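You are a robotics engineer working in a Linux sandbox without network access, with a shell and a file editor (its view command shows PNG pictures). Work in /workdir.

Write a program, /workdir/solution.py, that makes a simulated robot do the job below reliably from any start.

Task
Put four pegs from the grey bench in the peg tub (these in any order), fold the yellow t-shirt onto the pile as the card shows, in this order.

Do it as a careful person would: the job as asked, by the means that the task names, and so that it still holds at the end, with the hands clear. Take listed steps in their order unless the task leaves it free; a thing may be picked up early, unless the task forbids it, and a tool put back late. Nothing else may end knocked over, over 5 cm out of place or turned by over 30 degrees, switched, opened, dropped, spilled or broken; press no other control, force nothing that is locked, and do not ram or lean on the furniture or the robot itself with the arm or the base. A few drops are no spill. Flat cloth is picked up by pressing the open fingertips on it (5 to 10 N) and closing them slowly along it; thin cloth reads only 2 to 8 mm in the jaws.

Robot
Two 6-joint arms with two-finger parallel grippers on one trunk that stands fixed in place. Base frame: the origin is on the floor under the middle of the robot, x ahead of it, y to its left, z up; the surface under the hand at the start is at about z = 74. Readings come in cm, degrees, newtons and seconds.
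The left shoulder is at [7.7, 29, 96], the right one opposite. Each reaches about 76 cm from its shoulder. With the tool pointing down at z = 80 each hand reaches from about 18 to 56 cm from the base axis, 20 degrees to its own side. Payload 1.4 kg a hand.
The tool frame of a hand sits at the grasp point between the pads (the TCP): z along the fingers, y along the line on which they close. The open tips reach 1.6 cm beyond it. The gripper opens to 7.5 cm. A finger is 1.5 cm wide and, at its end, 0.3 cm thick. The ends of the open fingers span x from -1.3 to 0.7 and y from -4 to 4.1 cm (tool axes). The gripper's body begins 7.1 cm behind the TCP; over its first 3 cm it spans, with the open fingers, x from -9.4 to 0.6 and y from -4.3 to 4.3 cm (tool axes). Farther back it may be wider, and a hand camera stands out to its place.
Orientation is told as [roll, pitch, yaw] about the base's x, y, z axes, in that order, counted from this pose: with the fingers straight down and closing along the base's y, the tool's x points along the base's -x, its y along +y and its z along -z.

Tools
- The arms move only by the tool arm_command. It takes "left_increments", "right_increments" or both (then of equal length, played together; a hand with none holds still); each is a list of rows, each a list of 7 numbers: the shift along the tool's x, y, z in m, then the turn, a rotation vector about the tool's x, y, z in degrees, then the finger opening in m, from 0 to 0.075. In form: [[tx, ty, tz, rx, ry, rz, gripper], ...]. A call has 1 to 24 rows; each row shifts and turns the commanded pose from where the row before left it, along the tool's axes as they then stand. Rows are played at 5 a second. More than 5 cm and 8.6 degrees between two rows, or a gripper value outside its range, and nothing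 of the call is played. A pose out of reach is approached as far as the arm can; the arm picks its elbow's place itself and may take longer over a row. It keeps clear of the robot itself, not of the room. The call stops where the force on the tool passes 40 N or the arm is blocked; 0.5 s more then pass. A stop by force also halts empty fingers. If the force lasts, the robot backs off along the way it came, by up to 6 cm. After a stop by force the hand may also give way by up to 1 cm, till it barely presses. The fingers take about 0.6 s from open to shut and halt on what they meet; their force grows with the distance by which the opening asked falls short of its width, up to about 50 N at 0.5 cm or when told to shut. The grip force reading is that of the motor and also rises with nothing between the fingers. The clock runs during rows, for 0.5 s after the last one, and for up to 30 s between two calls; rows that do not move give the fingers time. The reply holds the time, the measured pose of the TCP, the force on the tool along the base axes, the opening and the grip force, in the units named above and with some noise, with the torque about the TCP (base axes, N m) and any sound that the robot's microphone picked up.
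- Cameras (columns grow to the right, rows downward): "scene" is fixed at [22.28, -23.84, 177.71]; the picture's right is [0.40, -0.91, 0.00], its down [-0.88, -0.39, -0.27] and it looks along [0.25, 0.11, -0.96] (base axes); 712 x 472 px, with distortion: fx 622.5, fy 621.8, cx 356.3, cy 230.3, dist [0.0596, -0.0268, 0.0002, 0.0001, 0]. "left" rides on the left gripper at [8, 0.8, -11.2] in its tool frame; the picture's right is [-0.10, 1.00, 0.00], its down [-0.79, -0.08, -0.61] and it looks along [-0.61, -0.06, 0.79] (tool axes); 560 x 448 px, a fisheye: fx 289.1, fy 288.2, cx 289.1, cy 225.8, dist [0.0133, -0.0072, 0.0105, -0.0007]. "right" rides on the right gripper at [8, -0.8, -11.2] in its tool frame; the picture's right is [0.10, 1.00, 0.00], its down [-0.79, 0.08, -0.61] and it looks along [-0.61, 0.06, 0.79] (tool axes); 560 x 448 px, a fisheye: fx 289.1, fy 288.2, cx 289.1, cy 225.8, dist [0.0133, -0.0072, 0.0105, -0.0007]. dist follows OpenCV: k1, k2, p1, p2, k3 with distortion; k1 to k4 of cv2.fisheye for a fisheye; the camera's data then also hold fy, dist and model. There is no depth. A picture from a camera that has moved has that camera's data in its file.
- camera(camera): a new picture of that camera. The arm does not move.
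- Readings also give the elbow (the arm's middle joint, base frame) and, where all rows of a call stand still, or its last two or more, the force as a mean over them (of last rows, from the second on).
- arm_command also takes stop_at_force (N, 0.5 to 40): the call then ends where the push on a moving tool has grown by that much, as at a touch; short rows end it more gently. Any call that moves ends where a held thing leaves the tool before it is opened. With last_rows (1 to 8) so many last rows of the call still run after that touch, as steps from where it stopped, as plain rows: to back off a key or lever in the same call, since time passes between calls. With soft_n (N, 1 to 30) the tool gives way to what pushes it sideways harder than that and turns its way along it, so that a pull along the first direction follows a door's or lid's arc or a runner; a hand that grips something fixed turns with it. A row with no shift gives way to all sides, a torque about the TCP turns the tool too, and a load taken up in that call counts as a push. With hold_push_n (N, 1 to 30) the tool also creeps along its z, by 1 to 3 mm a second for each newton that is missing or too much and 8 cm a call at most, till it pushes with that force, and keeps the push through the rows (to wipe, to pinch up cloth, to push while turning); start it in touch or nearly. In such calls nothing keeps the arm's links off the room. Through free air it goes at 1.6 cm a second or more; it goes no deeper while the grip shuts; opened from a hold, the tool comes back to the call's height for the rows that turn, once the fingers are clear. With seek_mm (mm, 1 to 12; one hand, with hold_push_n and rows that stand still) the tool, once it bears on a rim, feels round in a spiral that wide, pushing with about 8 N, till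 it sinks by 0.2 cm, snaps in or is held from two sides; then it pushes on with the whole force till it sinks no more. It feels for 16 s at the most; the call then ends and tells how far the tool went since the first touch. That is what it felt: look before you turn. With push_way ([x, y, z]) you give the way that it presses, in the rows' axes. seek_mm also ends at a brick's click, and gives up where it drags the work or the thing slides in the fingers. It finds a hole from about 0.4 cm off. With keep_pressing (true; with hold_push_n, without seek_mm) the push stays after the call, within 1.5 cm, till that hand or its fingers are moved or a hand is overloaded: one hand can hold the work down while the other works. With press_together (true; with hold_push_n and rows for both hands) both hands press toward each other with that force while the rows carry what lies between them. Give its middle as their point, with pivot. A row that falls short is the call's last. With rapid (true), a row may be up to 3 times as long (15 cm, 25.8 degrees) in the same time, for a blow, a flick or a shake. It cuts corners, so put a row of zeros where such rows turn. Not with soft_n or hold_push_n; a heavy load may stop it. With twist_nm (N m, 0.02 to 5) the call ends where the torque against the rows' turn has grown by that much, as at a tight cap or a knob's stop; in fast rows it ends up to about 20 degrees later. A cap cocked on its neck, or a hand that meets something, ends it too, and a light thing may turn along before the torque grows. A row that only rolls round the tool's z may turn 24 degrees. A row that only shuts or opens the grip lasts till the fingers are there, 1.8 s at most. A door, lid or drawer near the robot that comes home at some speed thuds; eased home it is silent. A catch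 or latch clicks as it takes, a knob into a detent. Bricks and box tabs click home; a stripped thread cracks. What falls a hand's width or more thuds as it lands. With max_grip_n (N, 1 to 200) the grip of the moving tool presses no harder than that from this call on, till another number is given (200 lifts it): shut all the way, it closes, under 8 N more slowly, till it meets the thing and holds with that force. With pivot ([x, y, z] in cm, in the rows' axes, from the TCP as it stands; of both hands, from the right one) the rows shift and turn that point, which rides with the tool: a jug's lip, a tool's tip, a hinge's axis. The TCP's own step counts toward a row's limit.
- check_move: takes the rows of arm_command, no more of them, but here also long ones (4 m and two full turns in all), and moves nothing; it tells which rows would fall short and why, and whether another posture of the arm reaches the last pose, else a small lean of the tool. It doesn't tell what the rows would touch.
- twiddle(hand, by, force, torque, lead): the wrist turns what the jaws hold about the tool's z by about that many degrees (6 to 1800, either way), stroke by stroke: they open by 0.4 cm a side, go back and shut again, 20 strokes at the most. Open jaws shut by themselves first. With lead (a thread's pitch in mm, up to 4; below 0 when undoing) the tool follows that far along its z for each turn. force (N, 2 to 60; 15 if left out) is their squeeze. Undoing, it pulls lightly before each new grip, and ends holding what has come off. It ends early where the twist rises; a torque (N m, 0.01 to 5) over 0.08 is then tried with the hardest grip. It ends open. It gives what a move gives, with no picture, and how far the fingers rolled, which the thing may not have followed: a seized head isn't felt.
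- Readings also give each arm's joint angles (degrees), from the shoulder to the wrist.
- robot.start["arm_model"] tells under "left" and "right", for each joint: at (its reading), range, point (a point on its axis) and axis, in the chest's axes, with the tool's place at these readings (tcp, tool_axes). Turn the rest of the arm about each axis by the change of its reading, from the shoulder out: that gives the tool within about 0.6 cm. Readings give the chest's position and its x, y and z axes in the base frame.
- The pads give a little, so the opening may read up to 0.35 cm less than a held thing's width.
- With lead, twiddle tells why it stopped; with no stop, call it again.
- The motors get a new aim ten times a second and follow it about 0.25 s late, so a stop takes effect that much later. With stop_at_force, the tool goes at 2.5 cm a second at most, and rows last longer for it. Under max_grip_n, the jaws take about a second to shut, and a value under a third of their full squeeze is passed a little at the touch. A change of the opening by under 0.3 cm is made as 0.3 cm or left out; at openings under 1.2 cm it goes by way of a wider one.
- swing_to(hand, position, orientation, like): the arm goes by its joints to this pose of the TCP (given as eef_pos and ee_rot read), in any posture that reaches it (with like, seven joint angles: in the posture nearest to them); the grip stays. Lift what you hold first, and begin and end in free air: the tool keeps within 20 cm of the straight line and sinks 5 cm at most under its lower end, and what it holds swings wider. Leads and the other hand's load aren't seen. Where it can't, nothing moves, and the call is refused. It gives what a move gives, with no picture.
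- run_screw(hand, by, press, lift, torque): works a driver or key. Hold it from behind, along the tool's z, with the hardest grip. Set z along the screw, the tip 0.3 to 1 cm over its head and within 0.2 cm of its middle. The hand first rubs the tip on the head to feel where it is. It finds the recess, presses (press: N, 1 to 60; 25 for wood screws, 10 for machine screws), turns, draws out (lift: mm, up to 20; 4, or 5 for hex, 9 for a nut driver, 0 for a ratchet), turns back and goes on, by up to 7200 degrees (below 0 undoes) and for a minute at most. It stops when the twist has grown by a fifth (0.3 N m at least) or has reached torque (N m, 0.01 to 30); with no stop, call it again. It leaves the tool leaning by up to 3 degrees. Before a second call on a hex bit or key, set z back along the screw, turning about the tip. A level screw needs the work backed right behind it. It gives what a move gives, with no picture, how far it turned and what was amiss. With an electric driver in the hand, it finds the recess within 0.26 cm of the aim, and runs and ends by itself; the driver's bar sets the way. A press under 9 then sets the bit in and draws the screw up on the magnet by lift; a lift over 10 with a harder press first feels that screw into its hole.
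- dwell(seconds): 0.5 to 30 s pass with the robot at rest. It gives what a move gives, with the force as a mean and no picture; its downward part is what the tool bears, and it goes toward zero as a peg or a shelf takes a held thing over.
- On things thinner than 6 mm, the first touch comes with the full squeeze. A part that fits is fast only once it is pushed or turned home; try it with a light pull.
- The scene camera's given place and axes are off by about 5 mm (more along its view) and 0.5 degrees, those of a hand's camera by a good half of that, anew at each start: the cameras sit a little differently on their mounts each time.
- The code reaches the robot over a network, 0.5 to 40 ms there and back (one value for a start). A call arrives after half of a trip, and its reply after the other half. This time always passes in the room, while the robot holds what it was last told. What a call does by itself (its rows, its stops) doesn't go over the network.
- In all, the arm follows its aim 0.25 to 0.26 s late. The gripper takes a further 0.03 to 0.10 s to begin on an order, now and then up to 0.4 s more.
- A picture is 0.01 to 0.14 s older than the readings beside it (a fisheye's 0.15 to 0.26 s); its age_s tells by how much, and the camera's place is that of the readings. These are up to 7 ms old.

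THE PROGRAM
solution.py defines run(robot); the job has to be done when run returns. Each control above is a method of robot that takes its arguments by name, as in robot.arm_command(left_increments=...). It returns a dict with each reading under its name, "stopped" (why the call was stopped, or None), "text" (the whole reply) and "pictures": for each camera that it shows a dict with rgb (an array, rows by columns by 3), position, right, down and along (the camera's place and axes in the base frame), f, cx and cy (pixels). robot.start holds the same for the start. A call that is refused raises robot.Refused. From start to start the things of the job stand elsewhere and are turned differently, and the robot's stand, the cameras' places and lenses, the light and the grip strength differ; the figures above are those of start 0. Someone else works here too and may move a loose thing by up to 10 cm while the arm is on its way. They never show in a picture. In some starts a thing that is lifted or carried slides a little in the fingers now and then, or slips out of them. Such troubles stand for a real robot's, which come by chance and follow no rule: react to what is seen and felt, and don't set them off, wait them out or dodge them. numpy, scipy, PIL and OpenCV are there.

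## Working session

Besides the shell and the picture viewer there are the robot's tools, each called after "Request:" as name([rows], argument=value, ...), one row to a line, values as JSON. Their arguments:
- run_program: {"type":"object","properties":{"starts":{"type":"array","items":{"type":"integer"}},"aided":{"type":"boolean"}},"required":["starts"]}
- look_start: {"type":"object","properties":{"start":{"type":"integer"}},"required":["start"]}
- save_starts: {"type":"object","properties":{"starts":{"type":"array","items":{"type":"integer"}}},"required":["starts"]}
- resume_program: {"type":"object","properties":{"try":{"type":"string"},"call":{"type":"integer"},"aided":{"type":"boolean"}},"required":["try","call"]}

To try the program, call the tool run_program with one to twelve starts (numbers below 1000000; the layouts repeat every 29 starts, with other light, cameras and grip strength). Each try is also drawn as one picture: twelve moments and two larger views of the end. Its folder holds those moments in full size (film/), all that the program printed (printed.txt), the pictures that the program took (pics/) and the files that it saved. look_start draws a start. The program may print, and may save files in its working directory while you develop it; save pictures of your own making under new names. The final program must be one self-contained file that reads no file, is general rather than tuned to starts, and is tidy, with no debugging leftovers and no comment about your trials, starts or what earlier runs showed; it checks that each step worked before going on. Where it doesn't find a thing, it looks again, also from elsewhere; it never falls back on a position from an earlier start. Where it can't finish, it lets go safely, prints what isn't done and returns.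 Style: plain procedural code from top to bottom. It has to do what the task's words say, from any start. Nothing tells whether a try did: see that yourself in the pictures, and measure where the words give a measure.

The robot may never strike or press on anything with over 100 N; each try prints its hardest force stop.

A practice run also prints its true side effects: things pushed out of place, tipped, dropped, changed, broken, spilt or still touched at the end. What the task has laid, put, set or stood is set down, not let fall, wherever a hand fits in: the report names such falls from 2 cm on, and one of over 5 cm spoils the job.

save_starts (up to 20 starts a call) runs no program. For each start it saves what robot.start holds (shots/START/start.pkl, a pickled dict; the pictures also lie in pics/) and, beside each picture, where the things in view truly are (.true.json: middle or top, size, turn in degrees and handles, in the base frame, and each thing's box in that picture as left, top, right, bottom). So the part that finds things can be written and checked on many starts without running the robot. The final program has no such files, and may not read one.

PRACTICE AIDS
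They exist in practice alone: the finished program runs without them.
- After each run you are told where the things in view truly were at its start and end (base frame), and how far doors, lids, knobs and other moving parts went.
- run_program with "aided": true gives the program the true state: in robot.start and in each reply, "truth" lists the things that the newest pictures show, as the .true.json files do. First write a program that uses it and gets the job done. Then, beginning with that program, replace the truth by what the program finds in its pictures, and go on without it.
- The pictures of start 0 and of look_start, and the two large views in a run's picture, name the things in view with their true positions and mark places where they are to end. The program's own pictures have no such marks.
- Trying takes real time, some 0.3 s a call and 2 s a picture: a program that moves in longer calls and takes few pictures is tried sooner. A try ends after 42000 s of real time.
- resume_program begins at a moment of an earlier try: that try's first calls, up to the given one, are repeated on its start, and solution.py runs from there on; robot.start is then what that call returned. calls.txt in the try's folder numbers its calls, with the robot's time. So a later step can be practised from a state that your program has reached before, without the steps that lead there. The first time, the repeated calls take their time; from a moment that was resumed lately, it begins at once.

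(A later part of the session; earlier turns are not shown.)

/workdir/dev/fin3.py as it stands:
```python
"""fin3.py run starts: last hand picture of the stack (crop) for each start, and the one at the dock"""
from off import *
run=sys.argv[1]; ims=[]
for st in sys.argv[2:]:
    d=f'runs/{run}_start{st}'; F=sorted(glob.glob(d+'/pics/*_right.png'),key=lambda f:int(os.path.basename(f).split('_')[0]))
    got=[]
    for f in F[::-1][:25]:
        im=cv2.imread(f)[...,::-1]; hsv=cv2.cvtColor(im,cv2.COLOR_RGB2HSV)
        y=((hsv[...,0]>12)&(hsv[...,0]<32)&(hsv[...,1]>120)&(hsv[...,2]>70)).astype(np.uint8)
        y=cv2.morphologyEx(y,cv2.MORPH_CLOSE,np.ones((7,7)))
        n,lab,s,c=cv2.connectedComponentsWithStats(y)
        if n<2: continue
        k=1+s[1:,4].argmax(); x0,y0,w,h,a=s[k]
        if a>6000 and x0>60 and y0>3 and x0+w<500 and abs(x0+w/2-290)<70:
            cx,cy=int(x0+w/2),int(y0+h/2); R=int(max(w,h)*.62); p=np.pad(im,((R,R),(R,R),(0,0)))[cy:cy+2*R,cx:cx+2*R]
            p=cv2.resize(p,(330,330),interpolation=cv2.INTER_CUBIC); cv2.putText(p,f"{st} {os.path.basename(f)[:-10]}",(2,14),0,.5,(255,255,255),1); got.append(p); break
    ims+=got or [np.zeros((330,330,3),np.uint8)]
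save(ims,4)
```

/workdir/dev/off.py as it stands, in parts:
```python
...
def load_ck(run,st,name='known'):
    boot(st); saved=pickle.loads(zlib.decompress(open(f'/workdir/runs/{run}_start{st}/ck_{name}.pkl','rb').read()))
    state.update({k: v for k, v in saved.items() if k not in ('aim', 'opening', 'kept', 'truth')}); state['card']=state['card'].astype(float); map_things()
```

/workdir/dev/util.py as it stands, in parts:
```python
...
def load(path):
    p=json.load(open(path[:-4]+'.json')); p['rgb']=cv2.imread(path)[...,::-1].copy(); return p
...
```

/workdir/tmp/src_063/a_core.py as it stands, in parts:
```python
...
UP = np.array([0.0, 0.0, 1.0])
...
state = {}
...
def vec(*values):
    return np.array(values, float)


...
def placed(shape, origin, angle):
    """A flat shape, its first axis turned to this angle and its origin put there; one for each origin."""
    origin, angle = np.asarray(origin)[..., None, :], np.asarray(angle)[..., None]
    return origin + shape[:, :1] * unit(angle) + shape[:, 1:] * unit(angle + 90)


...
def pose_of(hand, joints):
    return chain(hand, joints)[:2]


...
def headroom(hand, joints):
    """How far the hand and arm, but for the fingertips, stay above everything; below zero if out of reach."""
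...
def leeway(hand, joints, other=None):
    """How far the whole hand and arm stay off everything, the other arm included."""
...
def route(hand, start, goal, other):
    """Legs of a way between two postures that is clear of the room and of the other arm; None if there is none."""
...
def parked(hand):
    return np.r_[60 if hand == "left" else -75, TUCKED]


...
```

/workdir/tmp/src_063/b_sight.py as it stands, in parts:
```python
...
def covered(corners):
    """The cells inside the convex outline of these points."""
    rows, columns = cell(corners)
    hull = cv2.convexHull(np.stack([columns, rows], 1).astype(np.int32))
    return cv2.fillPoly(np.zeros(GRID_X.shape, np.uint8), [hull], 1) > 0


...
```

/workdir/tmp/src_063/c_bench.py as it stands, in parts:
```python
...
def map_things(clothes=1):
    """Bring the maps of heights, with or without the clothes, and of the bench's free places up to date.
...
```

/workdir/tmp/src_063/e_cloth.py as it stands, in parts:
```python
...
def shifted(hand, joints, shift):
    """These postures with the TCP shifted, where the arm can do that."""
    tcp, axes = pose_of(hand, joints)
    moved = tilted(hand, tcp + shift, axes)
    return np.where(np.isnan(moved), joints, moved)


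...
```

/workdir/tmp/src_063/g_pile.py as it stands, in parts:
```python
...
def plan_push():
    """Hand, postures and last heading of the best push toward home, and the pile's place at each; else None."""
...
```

View /workdir/runs/063_start1021/film.png

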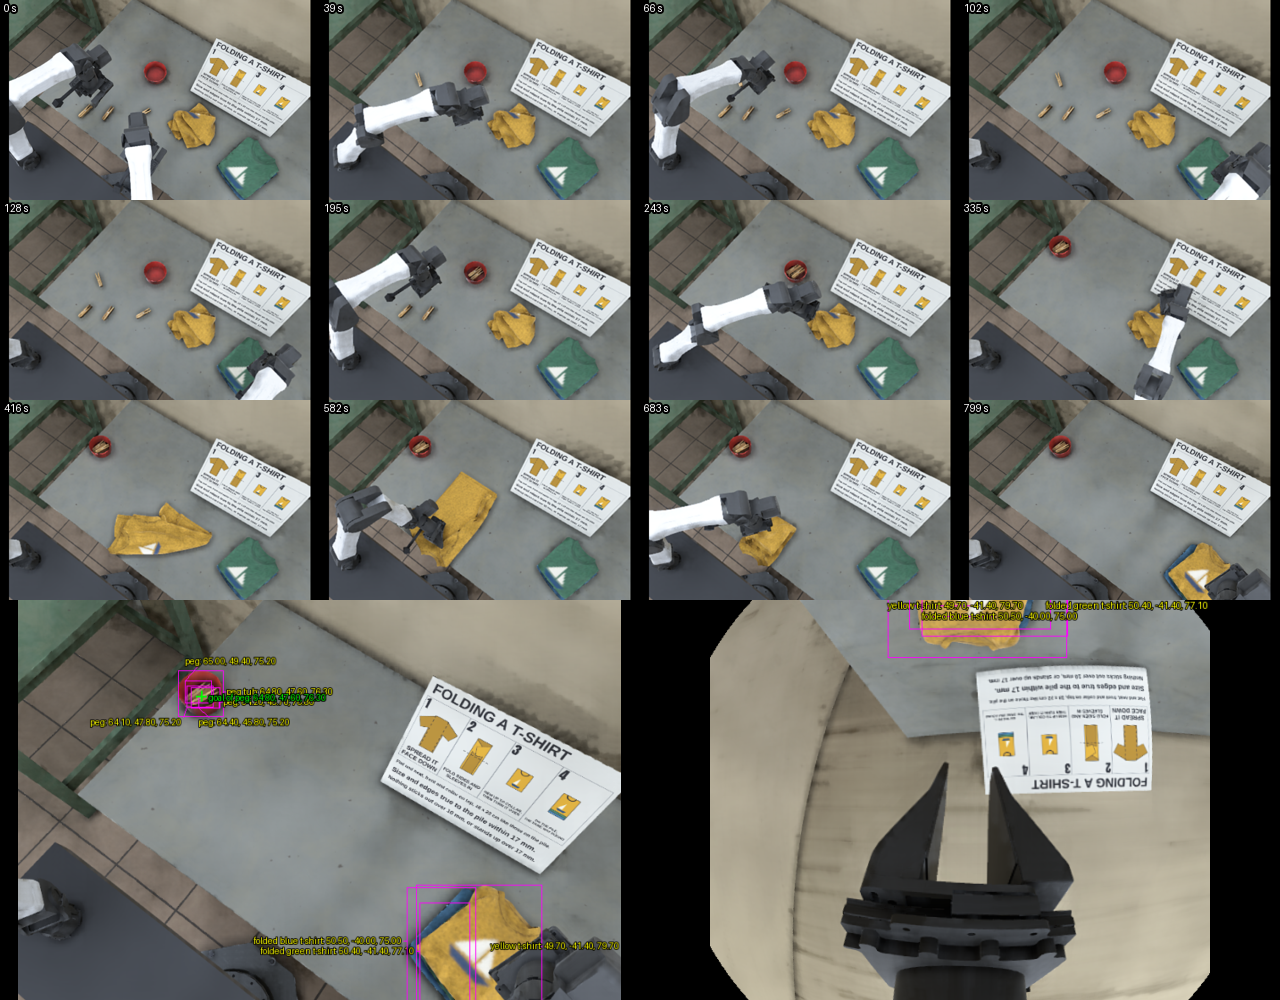

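```bash
cd /workdir && cat dev/off.py; cat dev/p4.py; cat dev/hooks2.py; tail -n 30 runs/063_start1021/calls.txt | cut -c1-220
```

```text
"""offline access to src/*"""
import sys,glob,pickle,time,types; sys.path.insert(0,'/workdir/dev')
import util
for f in sorted(glob.glob('/workdir/src/*.py')): exec(compile(open(f).read(),f,'exec'))
QUIET=[0]
def log(*a):
    if not QUIET[0]: print(*[np.round(x, 1).tolist() if isinstance(x, (np.ndarray, np.floating, float)) else x for x in a])
def boot(st): wake(types.SimpleNamespace(start=pickle.load(open(f'/workdir/shots/{st%29}/start.pkl','rb'))))
def views10(st):
    import an10
    boot(st); V,pegs=an10.load(st); out=[]
    for h,tag,cam,rj,aj,oj in V:
        if tag=='quick': continue
        place,frame=state['mount'][h]; axes=frame_of(cam)@frame.T
        out.append(dict(cam,hand=h,tag=tag,motors=solve(h,cam['position']-axes@place,axes,limited=False),hidden=SHUT_FINGERS,other=oj))
    return out,pegs
def show(colours): return np.clip(np.exp(colours)*130,0,255).astype(np.uint8)
def px(xy):
    r,c=cell(np.asarray(xy,float)[...,:2]); return np.stack([c,r],-1).astype(np.int32)
def save(ims,n,name='s',scale=1):
    im=util.grid(ims,n)
    if scale!=1: im=cv2.resize(im,None,fx=scale,fy=scale,interpolation=cv2.INTER_AREA)
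    cv2.imwrite(f'/workdir/tmp/{name}.png',im[...,::-1])
import zlib,os,re
def load_run(run,st):
    """views of a run with pictures, state offsets set from log"""
    d=f'/workdir/runs/{run}_start{st}'; boot(st)
    V=pickle.load(open(d+'/views.pkl','rb')); F=sorted((f for f in glob.glob(d+'/pics/*.png') if not os.path.basename(f).startswith('000')),key=lambda f:int(os.path.basename(f).split('_')[0]))
    F=F[:len(V)]
    import json
    for h in HANDS:
        p=json.load(open(d+f'/pics/000_{h}.json')); p={k:np.array(v) if isinstance(v,list) else v for k,v in p.items()}
    F=[f for v,f in zip(V,F) if v]; V=[v for v in V if v]
    for v,f in zip(V,F): v['rgb']=cv2.imread(f)[...,::-1].copy(); v['call']=int(os.path.basename(f).split('_')[0])-1
    m=re.search(r'(\d+):.*calibrated \d+ \S+ (\[.*?\]) (\[.*?\])',open(d+'/log.txt').read())
    if m:
        x=np.array(eval(m[2])).reshape(2,9)
        for h,e in zip(HANDS,x): state['offsets'][h],state['skew'][h]=e[:6],e[6:]
        state['pile_top']=eval(m[3])[2]; state['cal_call']=int(m[1])
    for h in HANDS:
        S=[v for v in V[:14] if v['hand']==h]
        if S: learn_tint(S)
    return V
def load_ck(run,st,name='known'):
    boot(st); saved=pickle.loads(zlib.decompress(open(f'/workdir/runs/{run}_start{st}/ck_{name}.pkl','rb').read()))
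    state.update({k: v for k, v in saved.items() if k not in ('aim', 'opening', 'kept', 'truth')}); state['card']=state['card'].astype(float); map_things()


def run(robot):
    restore(robot, '/workdir/runs/053_start270/ck_docked.pkl')
    try:
        for h in HANDS: anchor(h)
        put_on_pile(vec(45.2, 1.7), 172.2)
        log('neat', lies_true(), lies_neat(FOLDED + SETTLING))
        checkpoint('pile')
        if MODE == 'clear':
            clear_pile()
            see_shirt()
        else:
            push_pile_home()
            log('out', sticks_out())
        log('end', state['pile'], state['pile_home'])
    except Exception:
        log(traceback.format_exc())
MODE = 'clear'


def restore(robot, path):
    robot = Counted(robot)
    robot.start = dict(robot.start, pictures=pickle.load(open('/workdir/shots/0/start.pkl', 'rb'))['pictures'])
    wake(robot)
    saved = pickle.loads(zlib.decompress(open(path, 'rb').read()))
    state.update({k: v for k, v in saved.items() if k not in ('aim', 'opening', 'kept', 'truth')}); state['card'] = state['card'].astype(float); state['heap'] = 0
    map_things()
    row = lambda h: [[0, 0, -0.01, 0, 0, 0, round(state['opening'][h] / 100, 4) * (width(h) > 1.2)]] * 2
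    state['reply'] = state['robot'].arm_command(left_increments=row('left'), right_increments=row('right'), stop_at_force=0.5)
    log('resync', state['reply']['stopped'])
    state['aim'] = {hand: read_pose(hand) for hand in HANDS}
    state['opening'] = {h: min(width(h), 7.5) * (width(h) > 1.2) for h in HANDS}
    log('lag', lag('left'), lag('right'))


def keep_views():
    state['robot'].camera(camera='scene')
    state['robot'].camera(camera='right')


def side_view(hand, target, far=22, height=81):
    """a low picture of a place, for my own eyes"""
    park(OTHER[hand])
    facing = bearing(hand, target)
    for tilt in (100, 90, 80, 70, 60):
        for z in (height, height + 3, height + 6):
            axes = tool(facing + 180, tilt, facing)
            for ax in (tool(facing + 90, tilt, facing), tool(facing - 90, tilt, facing), tool(facing, tilt - 20)):
                joints = solve(hand, at(target - far * unit(facing), z), ax)
                if leeway(hand, joints) > 0.5:
                    travel({hand: joints}, opening=0, rest=2); snapshot(hand); log('side view', tilt, z, joints); return
    log('no side view')
508 762.9 s arm_command
509 766.6 s arm_command
510 767.7 s dwell
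511 767.7 s camera
512 769.1 s arm_command
513 770.2 s dwell
514 770.2 s camera
515 774.1 s arm_command
516 775.6 s arm_command
517 776.5 s arm_command
518 777.6 s arm_command
519 778.5 s arm_command
520 779.2 s arm_command
521 780.4 s arm_command
522 781.5 s arm_command
523 782.6 s arm_command
524 783.7 s arm_command
525 784.9 s arm_command
526 785.8 s arm_command
527 786.7 s arm_command
528 790.4 s arm_command
529 791.4 s dwell
530 791.4 s camera
531 792.9 s arm_command
532 793.9 s dwell
533 793.9 s camera
534 795.4 s arm_command
535 796.3 s arm_command
536 797.4 s arm_command
537 798.5 s arm_command
```

```bash
cd /workdir && cat > tmp/t1021.py <<'E'
import sys; sys.path.insert(0,'/workdir/dev')
exec(open('/workdir/dev/off.py').read())
load_ck('063',1021,'pile')
V=pickle.load(open('/workdir/runs/063_start1021/views.pkl','rb'))
V=[v for v in V if v]
print(V[-1].keys())
for v in V[-3:]: print(v['hand'], np.round(v['motors']+state['offsets'][v['hand']],1), v.get('other'))
print('home',state['pile_home'],'pile',state['pile'],'heap',state['heap'], 'top', state['pile_top'])
state['pile']=vec(47.6,-42.5,-16.0,21,18)
state['heap']=8
state['shirt']=covered(placed(vec((-11,-9),(11,-9),(11,9),(-11,9)),vec(47.6,-42.5),-16.))
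map_things(clothes=0)
pl=plan_push(); map_things()
hand,way,ahead,stages=pl
print(hand,np.round(way,1),ahead,np.round(stages,1))
start=V[-1]['motors']+state['offsets']['right']
goal=shifted(hand,way[0],8*UP)
print('goal',goal,pose_of(hand,goal)[0],pose_of(hand,way[0])[0])
state['aim']['left']=pose_of('left',parked('left')-state['offsets']['left'])
print('leeway start',leeway('right',start),'goal',leeway(hand,goal), headroom(hand,goal))
print(route(hand,start,goal,parked('left')))
print(route(hand,start,parked(hand),parked('left')))
print(route(hand,parked(hand),goal,parked('left')))
E
python3 tmp/t1021.py; grep -n "def shifted" -A8 src/*.py; grep -n "def map_things" -A25 src/*.py; grep -n "def back_off" -A14 src/*.py;  grep -n "def let_go" -A22 src/*.py
```

```text
dict_keys(['position', 'right', 'down', 'along', 'f', 'cx', 'cy', 'fy', 'dist', 'model', 'age_s', 'rgb', 'hand', 'motors', 'hidden', 'other', 'truth', 'ncall'])
right [ 1.6 13.4 61.2 80.4 90.8  1.7] [60.13229161  0.7542896  92.2985344  74.92084991 89.82647709  0.29661013]
right [-14.2   0.9  75.   84.3  90.7   1.3] [60.10074856  0.70354839 92.32549311 74.94672397 89.78869374  0.1705928 ]
right [-15.   12.   63.8  79.1  90.8   1.5] [60.10074856  0.70774961 92.29819049 74.96982537 89.78869374  0.1705928 ]
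home [ 53.62272206 -43.73695789 -17.40060806  21.43457317  18.07879925] pile [ 50.175 -30.125   0.     21.     18.   ] heap 0 top 77.01895649463908
right [[-1.610e+01  2.110e+01  1.679e+02 -5.500e+01  8.990e+01 -1.000e-01]
 [-1.610e+01  2.350e+01  1.587e+02 -4.820e+01  8.990e+01 -1.000e-01]
 [-1.560e+01  2.450e+01  1.557e+02 -4.620e+01  9.070e+01  7.000e-01]
 [-1.520e+01  2.560e+01  1.527e+02 -4.430e+01  9.150e+01  1.400e+00]
 [-1.480e+01  2.670e+01  1.497e+02 -4.240e+01  9.220e+01  2.100e+00]
 [-1.450e+01  2.790e+01  1.466e+02 -4.050e+01  9.290e+01  2.800e+00]] -18.5 [[ 47.6 -42.5 -16. ]
 [ 47.6 -42.5 -16. ]
 [ 48.8 -42.9 -16.6]
 [ 50.  -43.2 -17.2]
 [ 51.2 -43.6 -17.9]
 [ 52.4 -44.  -18.5]]
goal [-1.61490621e+01  2.11132157e+01  1.67887959e+02 -5.50010782e+01
  8.98927737e+01 -1.03547384e-01] [ 32.69316601 -37.70538442  75.61499125] [ 32.69316601 -37.70538442  75.61499125]
leeway start 25.412263112591575 goal -8.98500874702853 -0.48361136102514823
None
[{'right': [array([-7.50000000e+01,  6.36110936e-15,  9.20000000e+01,  7.60000000e+01,
        9.00000000e+01,  2.35396155e-15])]}]
None
src/e_cloth.py:81:def shifted(hand, joints, shift):
src/e_cloth.py-82-    """These postures with the TCP shifted, where the arm can do that."""
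src/e_cloth.py-83-    tcp, axes = pose_of(hand, joints)
src/e_cloth.py-84-    moved = tilted(hand, tcp + shift, axes)
src/e_cloth.py-85-    return np.where(np.isnan(moved), joints, moved)
src/e_cloth.py-86-
src/e_cloth.py-87-
src/e_cloth.py-88-def seen_shift(hand, spot, z):
src/e_cloth.py-89-    """How far this hand sees the shirt's outline round a spot off from where the top view has it."""
src/c_bench.py:36:def map_things(clothes=1):
src/c_bench.py-37-    """Bring the maps of heights, with or without the clothes, and of the bench's free places up to date.
src/c_bench.py-38-
src/c_bench.py-39-    The way between the pile and its home is kept free of the shirt.
src/c_bench.py-40-    """
src/c_bench.py-41-    middle, (angle, length, breadth) = state["pile"][:2], state["pile"][2:]
src/c_bench.py-42-    along, across = (abs((GRID - middle) @ unit(angle + turn)) for turn in (0, 90))
src/c_bench.py-43-    pile = (along < length / 2 + 1) & (across < breadth / 2 + 1)
src/c_bench.py-44-    tub = norm(GRID - state["tub"]) < TUB_RADIUS + 0.5
src/c_bench.py-45-    set_heights(BENCH + np.max([state["card"], tub * TUB_HEIGHT, clothes * pile * (state["pile_top"] - BENCH),
src/c_bench.py-46-                                clothes * state["shirt"] * state["heap"]], 0))
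src/c_bench.py-47-    state["free_of_tub"] = depth(state["bench"] & ~pile)
src/c_bench.py-48-    way = covered(np.vstack([placed(PILE_RIM, place[:2], place[2]) for place in (state["pile"], state["pile_home"])]))
src/c_bench.py-49-    state["free"] = depth(state["bench"] & ~pile & ~way & ~tub)
src/c_bench.py-50-    state["obstacles"] = -depth(pile | (state["card"] > 0))
src/c_bench.py-51-
src/c_bench.py-52-
src/c_bench.py-53-def sweep(hand, facings):
src/c_bench.py-54-    """Pictures of the bench from a near and a far place in each of these directions."""
src/c_bench.py-55-    park(OTHER[hand])
src/c_bench.py-56-    stands = [tilted(hand, at(BASE[hand][:2] + far * unit(facing), z), tool(facing, tilt))
src/c_bench.py-57-              for facing in facings for far, z, tilt in ((25, 103, 6), (46, 101, 20))]
src/c_bench.py-58-    return [look_from(hand, joints) for joints in stands if leeway(hand, joints) > 0]
src/c_bench.py-59-
src/c_bench.py-60-
src/c_bench.py-61-def views_of(hand, target, stands):
src/e_cloth.py:160:def back_off(shifts, height):
src/e_cloth.py-161-    """Draw the open hands out of the cloth by these shifts, as far as they can go, and lift them."""
src/e_cloth.py-162-    with suppress(Trouble):
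src/e_cloth.py-163-        move({hand: [shifted(hand, aim_joints(hand), shift)] for hand, shift in shifts.items()}, step=2)
src/e_cloth.py-164-    rise(shifts, height)
src/e_cloth.py-165-
src/e_cloth.py-166-
src/e_cloth.py-167-def yaw_of(hand):
src/e_cloth.py-168-    """The yaw of a hand, as postures takes it."""
src/e_cloth.py-169-    joints = aim_joints(hand)
src/e_cloth.py-170-    tcp, axes = pose_of(hand, joints)
src/e_cloth.py-171-    facing = bearing(hand, tcp)
src/e_cloth.py-172-    tilt = np.degrees(np.arctan2(axes[:2, 2] @ unit(facing), -axes[2, 2]))
src/e_cloth.py-173-    return heading(axes[:, 1] @ tool(facing, tilt) @ DOWN) + facing - 90
src/e_cloth.py-174-
src/e_cloth.py:285:def let_go():
src/e_cloth.py-286-    """Free the hands: lay down what hangs from them, open them and lift them clear."""
src/e_cloth.py-287-    for _ in range(4):
src/e_cloth.py-288-        hanging = sorted((hand for hand in HANDS if holds(hand) and aim_point(hand)[2] > BENCH + 4), key=width)[-1:]
src/e_cloth.py-289-        try:
src/e_cloth.py-290-            for hand in HANDS:
src/e_cloth.py-291-                if hand not in hanging:
src/e_cloth.py-292-                    release([hand], min(max(width(hand) + 1, 2.5), 7.5))
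src/e_cloth.py-293-            for hand in hanging:
src/e_cloth.py-294-                park(OTHER[hand])
src/e_cloth.py-295-                lay_strip(hand, plan_strip(hand, 90 if hand == "left" else -90))
src/e_cloth.py-296-            return
src/e_cloth.py-297-        except Trouble as trouble:
src/e_cloth.py-298-            log("trouble letting go", trouble)  #dev
src/e_cloth.py-299-            continue
src/e_cloth.py-300-
src/e_cloth.py-301-
src/e_cloth.py-302-# ---------------------------------------------------------------- spreading the shirt
src/e_cloth.py-303-
src/e_cloth.py-304-def plan_spread():
src/e_cloth.py-305-    """Where to spread the shirt for folding: the middle of its hem and the heading of its collar."""
src/e_cloth.py-306-    far = np.max([norm(GRID - BASE[hand][:2]) for hand in HANDS], 0)
src/e_cloth.py-307-    if depth(state["bench"] & (far < 66)).max() < 12:
```

```bash
cd /workdir && for s in 1012 1014 1015 1016 1017 1018 1020 1021 1022 1023 1024 1025; do echo "== $s $(cat runs/063_start$s/printed.txt | head -3)"; grep -E "neat| out |edges of stack|verdict|trouble|STOP| off " runs/063_start$s/log.txt | cut -c1-150; tail -n1 runs/063_start$s/calls.txt; done; python3 dev/fin3.py 063 1012 1014 1015 1016 1017 1018 1020 1021 1022 1023 1024 1025
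```

```text
== 1012 
944:1526/6156 STOP None ["left hand out of reach, approached as far as the arm can: row 3 (row 3: the arm would meet the robot's body; short by 0.6 cm
982:1594/6416 neat [20.0,18.5] 85.9
982:1594/6416 out [1.0,1.8] [0.4,0.5]
1025:1672/6717 off [-0.6,0.4] -4.4
1025:1672/6717 edges of stack [-10.8,-9.8] [9.7,10.5]
1025:1672/6717 neat [20.3,20.1] 88.4
1025:1672/6717 out [1.1,1.0] [1.1,0.8]
1074:1730/6900 out [1.0,1.1] [0.8,0.9]
1074:1730/6900 verdict True
1094 1761.6 s arm_command
== 1014 
483:720/2688 neat [19.8,19.0] 91.2
483:720/2688 out [0.8,0.5] [1.0,0.8]
505:764/2989 off [0.7,-0.1] -2.7
505:764/2989 edges of stack [-9.9,-10.1] [12.3,9.6]
505:764/2989 neat [21.5,19.6] 88.4
505:764/2989 out [1.7,0.5] [0.7,0.9]
505:764/2989 out [1.7,0.5] [0.7,0.9]
505:764/2989 verdict True
510 772.7 s arm_command
== 1015 
458:731/2466 STOP None ["left hand out of reach, approached as far as the arm can: row 3 (row 3: the arm would meet the robot's body; short by 1.0 cm 
459:732/2471 STOP None ["left hand out of reach, approached as far as the arm can: row 1 (row 1: the arm would meet the robot's body; short by 2.0 cm 
462:734/2473 STOP None ["left hand out of reach, approached as far as the arm can: row 1 (row 1: the arm would meet the robot's body; short by 3.6 cm 
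501:807/2732 neat [20.2,19.5] 88.1
501:807/2732 out [0.8,1.8] [0.8,1.0]
569:920/3085 off [-0.2,0.4] 1.1
569:920/3085 edges of stack [-11.2,-9.4] [11.4,9.7]
569:920/3085 neat [22.4,18.9] 88.2
569:920/3085 out [1.2,1.0] [1.1,0.7]
663:1035/3393 out [1.2,2.0] [0.8,0.9]
663:1035/3393 verdict True
683 1067.6 s arm_command
== 1016 
524:842/2622 neat [20.8,18.5] 90.3
524:842/2622 out [0.5,0.5] [1.0,0.8]
582:939/2963 off [-1.0,-0.3] -4.3
582:939/2963 edges of stack [-11.0,-9.3] [9.6,9.0]
582:939/2963 neat [20.7,18.6] 86.1
582:939/2963 out [0.9,1.0] [1.5,0.7]
650:1025/3179 out [0.7,1.5] [0.6,0.8]
650:1025/3179 verdict True
671 1065.7 s arm_command
== 1017 
132:191/279 trouble a peg was missed
1012:1610/5783 neat [20.6,18.4] 91.5
1012:1610/5783 out [1.5,0.6] [0.9,0.7]
1059:1698/6146 off [-0.8,0.1] 4.7
1059:1698/6146 edges of stack [-11.2,-9.7] [10.0,10.1]
1059:1698/6146 neat [20.7,20.2] 88.1
1059:1698/6146 out [0.8,0.8] [1.1,0.7]
1105:1755/6321 out [0.8,1.0] [0.8,0.5]
1105:1755/6321 verdict True
1126 1786.4 s arm_command
== 1018 
495:770/2471 neat [21.5,19.2] 90.7
495:770/2471 out [0.8,1.3] [0.8,0.3]
548:857/2834 off [-0.1,0.4] -9.5
548:857/2834 edges of stack [-11.3,-9.5] [11.1,10.1]
548:857/2834 neat [22.1,19.7] 88.8
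548:857/2834 out [1.1,0.8] [1.3,0.9]
594:912/2995 out [1.1,0.8] [0.9,0.9]
594:912/2995 verdict True
599 921.0 s arm_command
== 1020 
493:792/2355 trouble the hem fold is out of reach
1007:1662/5656 trouble the hem fold is out of reach
1406:2344/8257 trouble the hem fold is out of reach
1959:3305/11367 neat [20.5,18.0] 94.3
1959:3305/11367 out [0.5,0.8] [0.2,0.5]
2003:3381/11599 off [0.4,-0.3] 0.4
2003:3381/11599 edges of stack [-10.6,-9.3] [12.1,9.2]
2003:3381/11599 neat [22.3,18.7] 89.1
2003:3381/11599 out [1.0,0.7] [1.6,0.9]
2050:3440/11709 out [1.5,0.7] [0.8,0.7]
2050:3440/11709 verdict True
2070 3472.3 s arm_command
== 1021 Stopped, as there is no clear way for the hands. Not done: put the pile back; put the tub back; take the hands aside.
481:701/2200 neat [22.0,18.5] 91.9
481:701/2200 out [0.5,0.7] [0.8,1.0]
514:770/2588 off [0.7,0.2] -3.5
514:770/2588 edges of stack [-9.9,-8.9] [12.3,9.6]
514:770/2588 neat [21.5,18.8] 91.0
514:770/2588 out [1.8,0.8] [0.8,0.5]
537 798.5 s arm_command
== 1022 
105:154/242 STOP stopped in row 5 (left hand): the held thing left the tool; the commanded pose is now the measured one [] [-2.5,28.8,72.2,73.9,89.9,-
111:159/246 trouble a peg could not be brought to the tub
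507:720/2628 neat [22.0,19.2] 89.8
507:720/2628 out [1.0,0.8] [1.2,0.9]
553:801/3065 trouble the shirt clings to a hand
553:801/3065 verdict False
1464:2305/10777 neat [22.3,18.3] 90.4
1464:2305/10777 out [0.8,0.9] [1.3,0.5]
1502:2374/11018 off [0.2,0.5] -1.5
1502:2374/11018 edges of stack [-10.2,-9.3] [10.7,9.7]
1502:2374/11018 neat [21.1,19.3] 90.6
1502:2374/11018 out [0.7,0.5] [0.7,1.1]
1567:2451/11198 out [0.5,0.8] [0.5,0.8]
1567:2451/11198 verdict True
1587 2484.0 s arm_command
== 1023 
428:674/2440 STOP None ["right hand out of reach, approached as far as the arm can: row 3 (row 3: the arm would meet the robot's body; short by 0.6 cm
429:675/2442 STOP None ["right hand out of reach, approached as far as the arm can: row 1 (row 1: the arm would meet the robot's body; short by 2.4 cm
531:846/2935 neat [21.7,18.0] 88.4
531:846/2935 out [1.8,0.5] [0.8,1.5]
574:926/3296 off [-0.1,-0.9] 2.9
574:926/3296 edges of stack [-10.2,-10.4] [10.5,8.7]
574:926/3296 neat [20.6,18.4] 89.3
574:926/3296 out [0.8,0.7] [1.2,0.8]
618:981/3408 out [1.2,0.8] [0.7,0.8]
618:981/3408 verdict True
638 1010.8 s arm_command
== 1024 
211:300/365 trouble the tub has no free way
480:706/2473 neat [22.5,19.9] 90.2
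480:706/2473 out [0.6,0.7] [1.3,0.7]
540:806/2841 off [0.0,0.5] 5.2
540:806/2841 edges of stack [-10.2,-9.4] [10.8,10.1]
540:806/2841 neat [20.2,19.5] 90.7
540:806/2841 out [0.8,0.8] [0.8,1.2]
606:886/3111 out [1.0,0.8] [1.0,1.0]
606:886/3111 verdict True
628 925.3 s arm_command
== 1025 
452:704/2278 neat [23.4,16.9] 89.6
452:704/2278 out [1.8,0.5] [0.6,0.8]
496:781/2591 off [-0.2,0.4] -0.5
496:781/2591 edges of stack [-11.0,-9.4] [11.6,9.8]
496:781/2591 neat [22.1,19.3] 84.8
496:781/2591 out [0.8,1.4] [1.8,0.9]
565:862/2849 out [1.7,1.0] [0.7,1.4]
565:862/2849 verdict True
585 892.0 s arm_command
```

View /workdir/tmp/s.png

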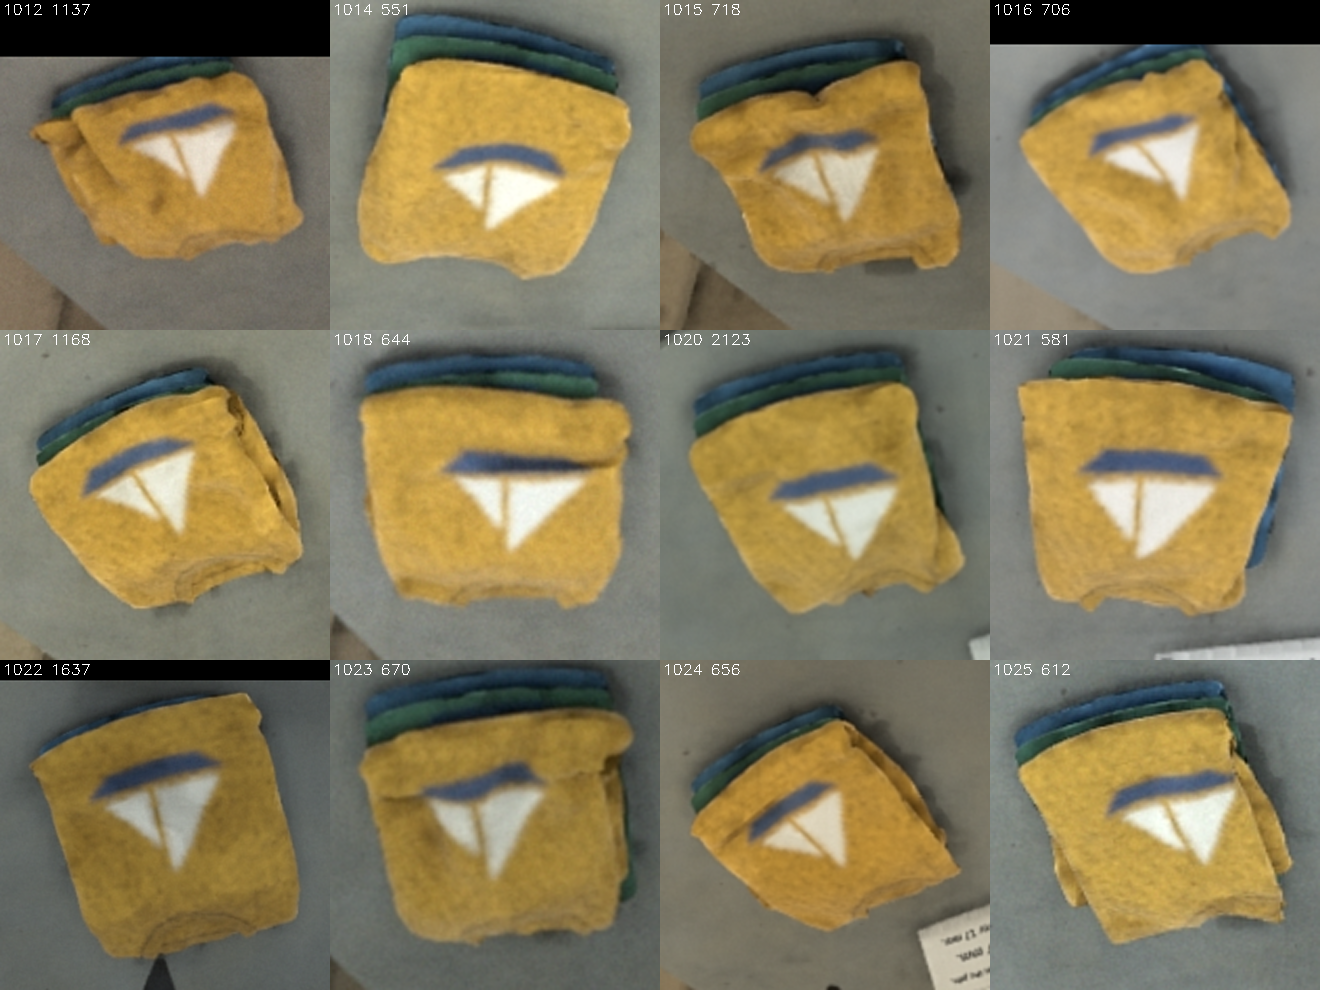

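```bash
cd /workdir && cat src/f_fold.py; cat dev/fin3.py
```

```text
# ---------------------------------------------------------------- folding

def edges(hem, collar, stations):
    """How far the shirt reaches to either side of its middle line, at these distances from its hem."""
    across = np.arange(-30, 30, CELL)
    inside = state["shirt"][cell(placed(np.stack(choices(stations, across), 1), hem, collar))].reshape(len(across), -1)
    return np.stack([across[inside.argmax(0)], across[::-1][inside[::-1].argmax(0)]]) * inside.any(0)


def ends(hem, collar, places):
    """Where the shirt begins and ends along its length, at these distances from its middle line."""
    return 20 - edges(hem + 20 * unit(collar), collar + 90, places)[::-1]


def reach_of(hem, collar, side, stations):
    return side * edges(hem, collar, stations)[int(side > 0)]


def widest(hem, collar, side, stations):
    """How far the shirt reaches out on this side within these distances from its hem, and at which distance."""
    reaches = ndimage.uniform_filter1d(reach_of(hem, collar, side, stations), 3)
    return reaches.max(), stations[reaches > reaches.max() - 0.7].mean()


def middle_line(hem, collar, halves):
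    """The middle of the hem and the heading of the collar, measured from the sides that are {side: this far out}."""
    stations = np.arange(8, 24.0 if min(halves.values()) > 12 else 34.0)
    for _ in range(2):
        middles = np.mean([side * (reach_of(hem, collar, side, stations) - half) for side, half in halves.items()], 0)
        slope, offset = np.polyfit(stations, middles, 1)
        hem, collar = hem + offset * unit(collar + 90), collar + np.degrees(np.arctan(slope))
    return hem + np.median(ends(hem, collar, np.arange(-5, 6.0))[0]) * unit(collar), collar


def arc(shift, height, landing):
    """Distances and heights along an arc that ends this far above the bench."""
    shares = np.linspace(0, 1, 13)[1:]
    return shift * (1 - np.cos(np.pi * shares)) / 2, height * np.sin(np.pi * shares) ** 1.3 + landing * shares


def plan_flap(hand, spot, way, shift, tilt):
    """Cost, pinch and postures that take an edge at a spot over in an arc, the tool tilting back toward the fold."""
    costs, plans = (values[:150] for values in pinch_options(hand, spot, way + 90, 1, 180))
    along, height = arc(shift, 0.36 * shift, 0.5)
    tilts = turned(at(unit(way + 90), 0) * np.linspace(0, tilt, len(along) + 1)[1:, None])
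    axes = tilts @ pose_of(hand, plans[:, 1])[1][:, None]
    tips = spot + along[:, None] * unit(way)
    ways = tilted(hand, at(tips - 1.6 * axes[..., :2, 2], BENCH + height + tip_drop(axes, 0.3)), axes)
    forced = np.degrees(np.arccos((pose_of(hand, ways)[1][..., 2] * axes[..., 2]).sum(-1).clip(-1, 1))).max(1)
    costs = np.where(headroom(hand, ways).min(1) > -0.5, costs + forced, np.inf)
    best = np.argsort(costs)[:1]
    return costs[best].min(initial=np.inf), plans[best], ways[best]


def fold_edge(hem, collar, side, stations, line, slant, tilt):
    """Take the shirt's side, where it is widest within these distances from the hem, over a fold at this line."""
    for again in range(3):
        outer, station = widest(hem, collar, side, stations)
        if outer < line + 2.8:
            return
        spot = placed(vec((station, side * (outer - 1.1))), hem, collar)[0]
        shift = 2 * (max(outer, BREADTH / 2 + (tilt > 0) - 2 * again) - line) - 3.8
        options = {(hand, less): plan_flap(hand, spot, collar - (90 - slant) * side, shift, tilt - less)
                   for hand in HANDS for less in {0, tilt / 2, tilt}}
        hand, less = min(options, key=lambda option: options[option][0] + option[1])
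        cost, plans, ways = options[hand, less]
        log("flap", hand, side, station, outer, line, shift, tilt - less, cost)  #dev
        if np.isinf(cost):
            raise Trouble("a fold is out of reach")
        plans = {hand: plans[0]}
        try:
            park(OTHER[hand])
            found = approach(plans, PINCH)[hand]
            pinch(plans)
            move({hand: shifted(hand, ways[0], found)}, step=3, rest=1)
            move({hand: [shifted(hand, aim_joints(hand), UP * (tilt - less) / 60)]}, opening=2.5, rest=1)
            back_off({hand: -4 * pose_of(hand, aim_joints(hand))[1][:, 2]}, 5)
        except Trouble as trouble:
            log("trouble", trouble)  #dev
            release([hand])
        see_shirt()
        log("edges", edges(hem, collar, np.arange(2, 40, 6.0)))  #dev
    raise Trouble("a side would not stay folded")


def fold_sides(hem, collar):
    """Fold each side in, at the hem so far that the chest will hide it, then by the sleeve; give the middle line."""
    corner, sleeve = np.arange(2, 3.1, 0.5), np.arange(25, 37.0)
    fold_edge(hem, collar, 1, corner, AT_HEM + 0.7, 0, 0)
    hem, collar = middle_line(hem, collar, {-1: BREADTH / 2})
    fold_edge(hem, collar, 1, sleeve, AT_SLEEVE, 7, 45)
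    hem, collar = middle_line(hem, collar, {-1: BREADTH / 2})
    fold_edge(hem, collar, -1, corner, AT_HEM, 0, 0)
    first = np.median(reach_of(hem, collar, 1, sleeve))
    log("first", first)  #dev
    fold_edge(hem, collar, -1, sleeve, AT_SLEEVE + np.clip(AT_SLEEVE - first, -0.7, 0.5), 7, 45)
    return middle_line(hem, collar, {1: AT_SLEEVE, -1: AT_SLEEVE})


def plan_hem_fold(spots, collar, shift, draw):
    """Pinches at these spots, and the postures that lift them to draw the shirt back, then roll them over."""
    along = arc(shift, 0, 0)[0]
    height = np.interp(along, (0, 2.5, 8, shift - 7, shift - 2.5, shift), (0, 4, 6.5, 7, 5, 1.5))
    along = short_of(draw, along)
    path = at(along[:, None] * unit(collar), np.maximum(height, 2.2 * draw * (1 - along / 24)))
    plans = plan_pinches(dict(zip(HANDS, spots)), dict(zip(HANDS, (collar + 135, collar - 135))), fussy=1)
    yaws = plans and {hand: level_yaw(hand, plans[hand][1]) + spin for hand, spin in zip(HANDS, (-70, 70))}
    landings = plans and plan_pinches(dict(zip(HANDS, spots + path[-1, :2])), yaws, 1.5, 360)
    log("hem fold", spots, shift, draw, bool(plans), bool(landings))  #dev
    shares = np.linspace(0, 1, len(path) + 1)[1:, None]
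    for splay in (0, 6, 12, 18, 24) if landings else ():
        ways = {}
        for hand, side in zip(HANDS, (-1, 1)):
            both = np.array([plans[hand][1], landings[hand][1]])
            first, last = pose_of(hand, both)[0]
            points = first + path + (last - first - at(path[-1, :2], 0)) * shares + PRESS * UP
            apart = turned(at(-side * unit(collar), 0) * splay * np.sin(np.pi * shares).clip(0, 0.6) / 0.6)
            ways[hand] = tilted(hand, points, apart @ pose_of(hand, between(both, shares[:, 0]))[1])
        if gap(ways).min() > 2.2:
            return plans, ways


def fold_hem(hem, collar):
    """Fold the hem up to the collar by its corners, first drawing the shirt back where it lies too near the robot.

    It goes slowly, so that the upper half does not drag the lower one along.
    """
    sides = edges(hem, collar, np.arange(1.5, 4)).mean(1)
    sides = sides.mean() + max(np.ptp(sides) / 2 - 1.2, 5.5) * vec(-1, 1)
    corners = placed(np.stack([ends(hem, collar, sides)[0].clip(-1.5, 2) + 1.4, sides], 1), hem, collar)
    too_near = 24.5 - (corners + HEM_SHIFT * unit(collar))[:, 0].min()
    draw = np.clip(max(too_near, LENGTH - 4 - brink_from(hem, collar)), 0, 9)
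    for inset, more in itertools.product(range(5), (0, 2)):
        planned = plan_hem_fold(corners + inset * unit(collar), collar, HEM_SHIFT - 2 * inset, draw + more)
        if planned:
            break
    else:
        raise Trouble("the hem fold is out of reach")
    plans, ways = planned
    found = approach(plans, PINCH, apart=0.2)
    pinch(plans)
    move({hand: shifted(hand, ways[hand], found[hand]) for hand in HANDS}, step=1.2, rest=1)
    release(HANDS)
    state["shirt"] = norm(GRID - hem - (32 - draw) * unit(collar)) < 5


def find_fold(place, collar):
    """The middle of the fold of a shirt that is folded in half about here, and the heading from it."""
    across = np.arange(-6, 6.5, 0.5)
    for _ in range(2):
        place = place + np.median(edges(place, collar, np.arange(3, 12.0)).mean(0)) * unit(collar + 90)
        slope, offset = np.polyfit(across, ends(place, collar, across)[0], 1)
        place, collar = place + offset * unit(collar), collar - np.degrees(np.arctan(slope))
    return place, collar


def sticks_out():
    """Whether the outermost bits of the folded shirt stand out of its body."""
    spots = GRID[state["shirt"]] @ unit(box_of(opened(state["shirt"], 2.5))[1] + vec(0, 90)).T
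    least, low, high, most = np.percentile(spots, (0, 2, 98, 100), axis=0)
    log("out", low - least, most - high)  #dev
    return np.max([low - least, most - high]) > 2.35


def lies_neat(size):
    """Whether the folded shirt is square and of about this size, with nothing sticking out.

    What hangs over the bench's edge is not seen, and is missing from its length.
    """
    sides = vec(*box_of(opened(state["shirt"], 2.5))[2:])
    square = state["shirt"].sum() * CELL ** 2 > 0.8 * sides.prod()
    log("neat", sides, 100 * state["shirt"].sum() * CELL ** 2 / sides.prod())  #dev
    sides[0] += 1.0 * (state["shirt"] & ~state["bench"]).any()
    return square and abs(sides - size).max() < 2.4 and not sticks_out()


def fold_shirt():
    """Spread the shirt and fold it to the size of those on the pile, anew if need be; give its fold and heading."""
    for attempt in range(FOLD_TRIES):
        hem, collar = spread_shirt()
        checkpoint("flat")  #dev
        try:
            hem, collar = fold_sides(hem, collar)
            checkpoint("sides")  #dev
            fold_hem(hem, collar)
            see_shirt(BENCH + 1.2)
            fold, collar = find_fold(hem + ends(hem, collar, np.zeros(1))[0] * unit(collar), collar)
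            log("packet", fold, collar, edges(fold, collar, np.arange(1, 24, 3.0)), ends(fold, collar, np.arange(-8, 9, 4.0)))  #dev
            checkpoint("hem")  #dev
            if lies_neat(FOLDED - SETTLING) or attempt == FOLD_TRIES - 1 or state["lays"] > MOST_LAYS - 15:
                return fold, collar
        except Trouble as trouble:
            log("trouble", trouble)  #dev
            let_go()
    raise Trouble("the shirt could not be folded")


"""fin3.py run starts: last hand picture of the stack (crop) for each start, and the one at the dock"""
from off import *
run=sys.argv[1]; ims=[]
for st in sys.argv[2:]:
    d=f'runs/{run}_start{st}'; F=sorted(glob.glob(d+'/pics/*_right.png'),key=lambda f:int(os.path.basename(f).split('_')[0]))
    got=[]
    for f in F[::-1][:25]:
        im=cv2.imread(f)[...,::-1]; hsv=cv2.cvtColor(im,cv2.COLOR_RGB2HSV)
        y=((hsv[...,0]>12)&(hsv[...,0]<32)&(hsv[...,1]>120)&(hsv[...,2]>70)).astype(np.uint8)
        y=cv2.morphologyEx(y,cv2.MORPH_CLOSE,np.ones((7,7)))
        n,lab,s,c=cv2.connectedComponentsWithStats(y)
        if n<2: continue
        k=1+s[1:,4].argmax(); x0,y0,w,h,a=s[k]
        if a>6000 and x0>60 and y0>3 and x0+w<500 and abs(x0+w/2-290)<70:
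            cx,cy=int(x0+w/2),int(y0+h/2); R=int(max(w,h)*.62); p=np.pad(im,((R,R),(R,R),(0,0)))[cy:cy+2*R,cx:cx+2*R]
            p=cv2.resize(p,(330,330),interpolation=cv2.INTER_CUBIC); cv2.putText(p,f"{st} {os.path.basename(f)[:-10]}",(2,14),0,.5,(255,255,255),1); got.append(p); break
    ims+=got or [np.zeros((330,330,3),np.uint8)]
save(ims,4)
```

```bash
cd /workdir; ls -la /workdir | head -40
```

```text
total 168
drwxr-xr-x   9 agent agent   4096 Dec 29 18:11 .
drwxr-xr-x  22 root  root    4096 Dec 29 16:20 ..
drwxr-xr-x   2 agent agent   4096 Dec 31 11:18 dev
drwxr-xr-x   2 agent agent   4096 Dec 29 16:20 pics
drwxr-xr-x 269 agent agent  12288 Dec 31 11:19 runs
drwxr-xr-x  43 agent agent   4096 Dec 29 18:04 shots
-rw-r--r--   1 agent agent 114396 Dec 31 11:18 solution.py
drwxr-xr-x   2 agent agent   4096 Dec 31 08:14 src
drwxr-xr-x   3 agent agent   4096 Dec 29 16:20 start0
drwxr-xr-x  19 agent agent   4096 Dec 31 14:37 tmp
```

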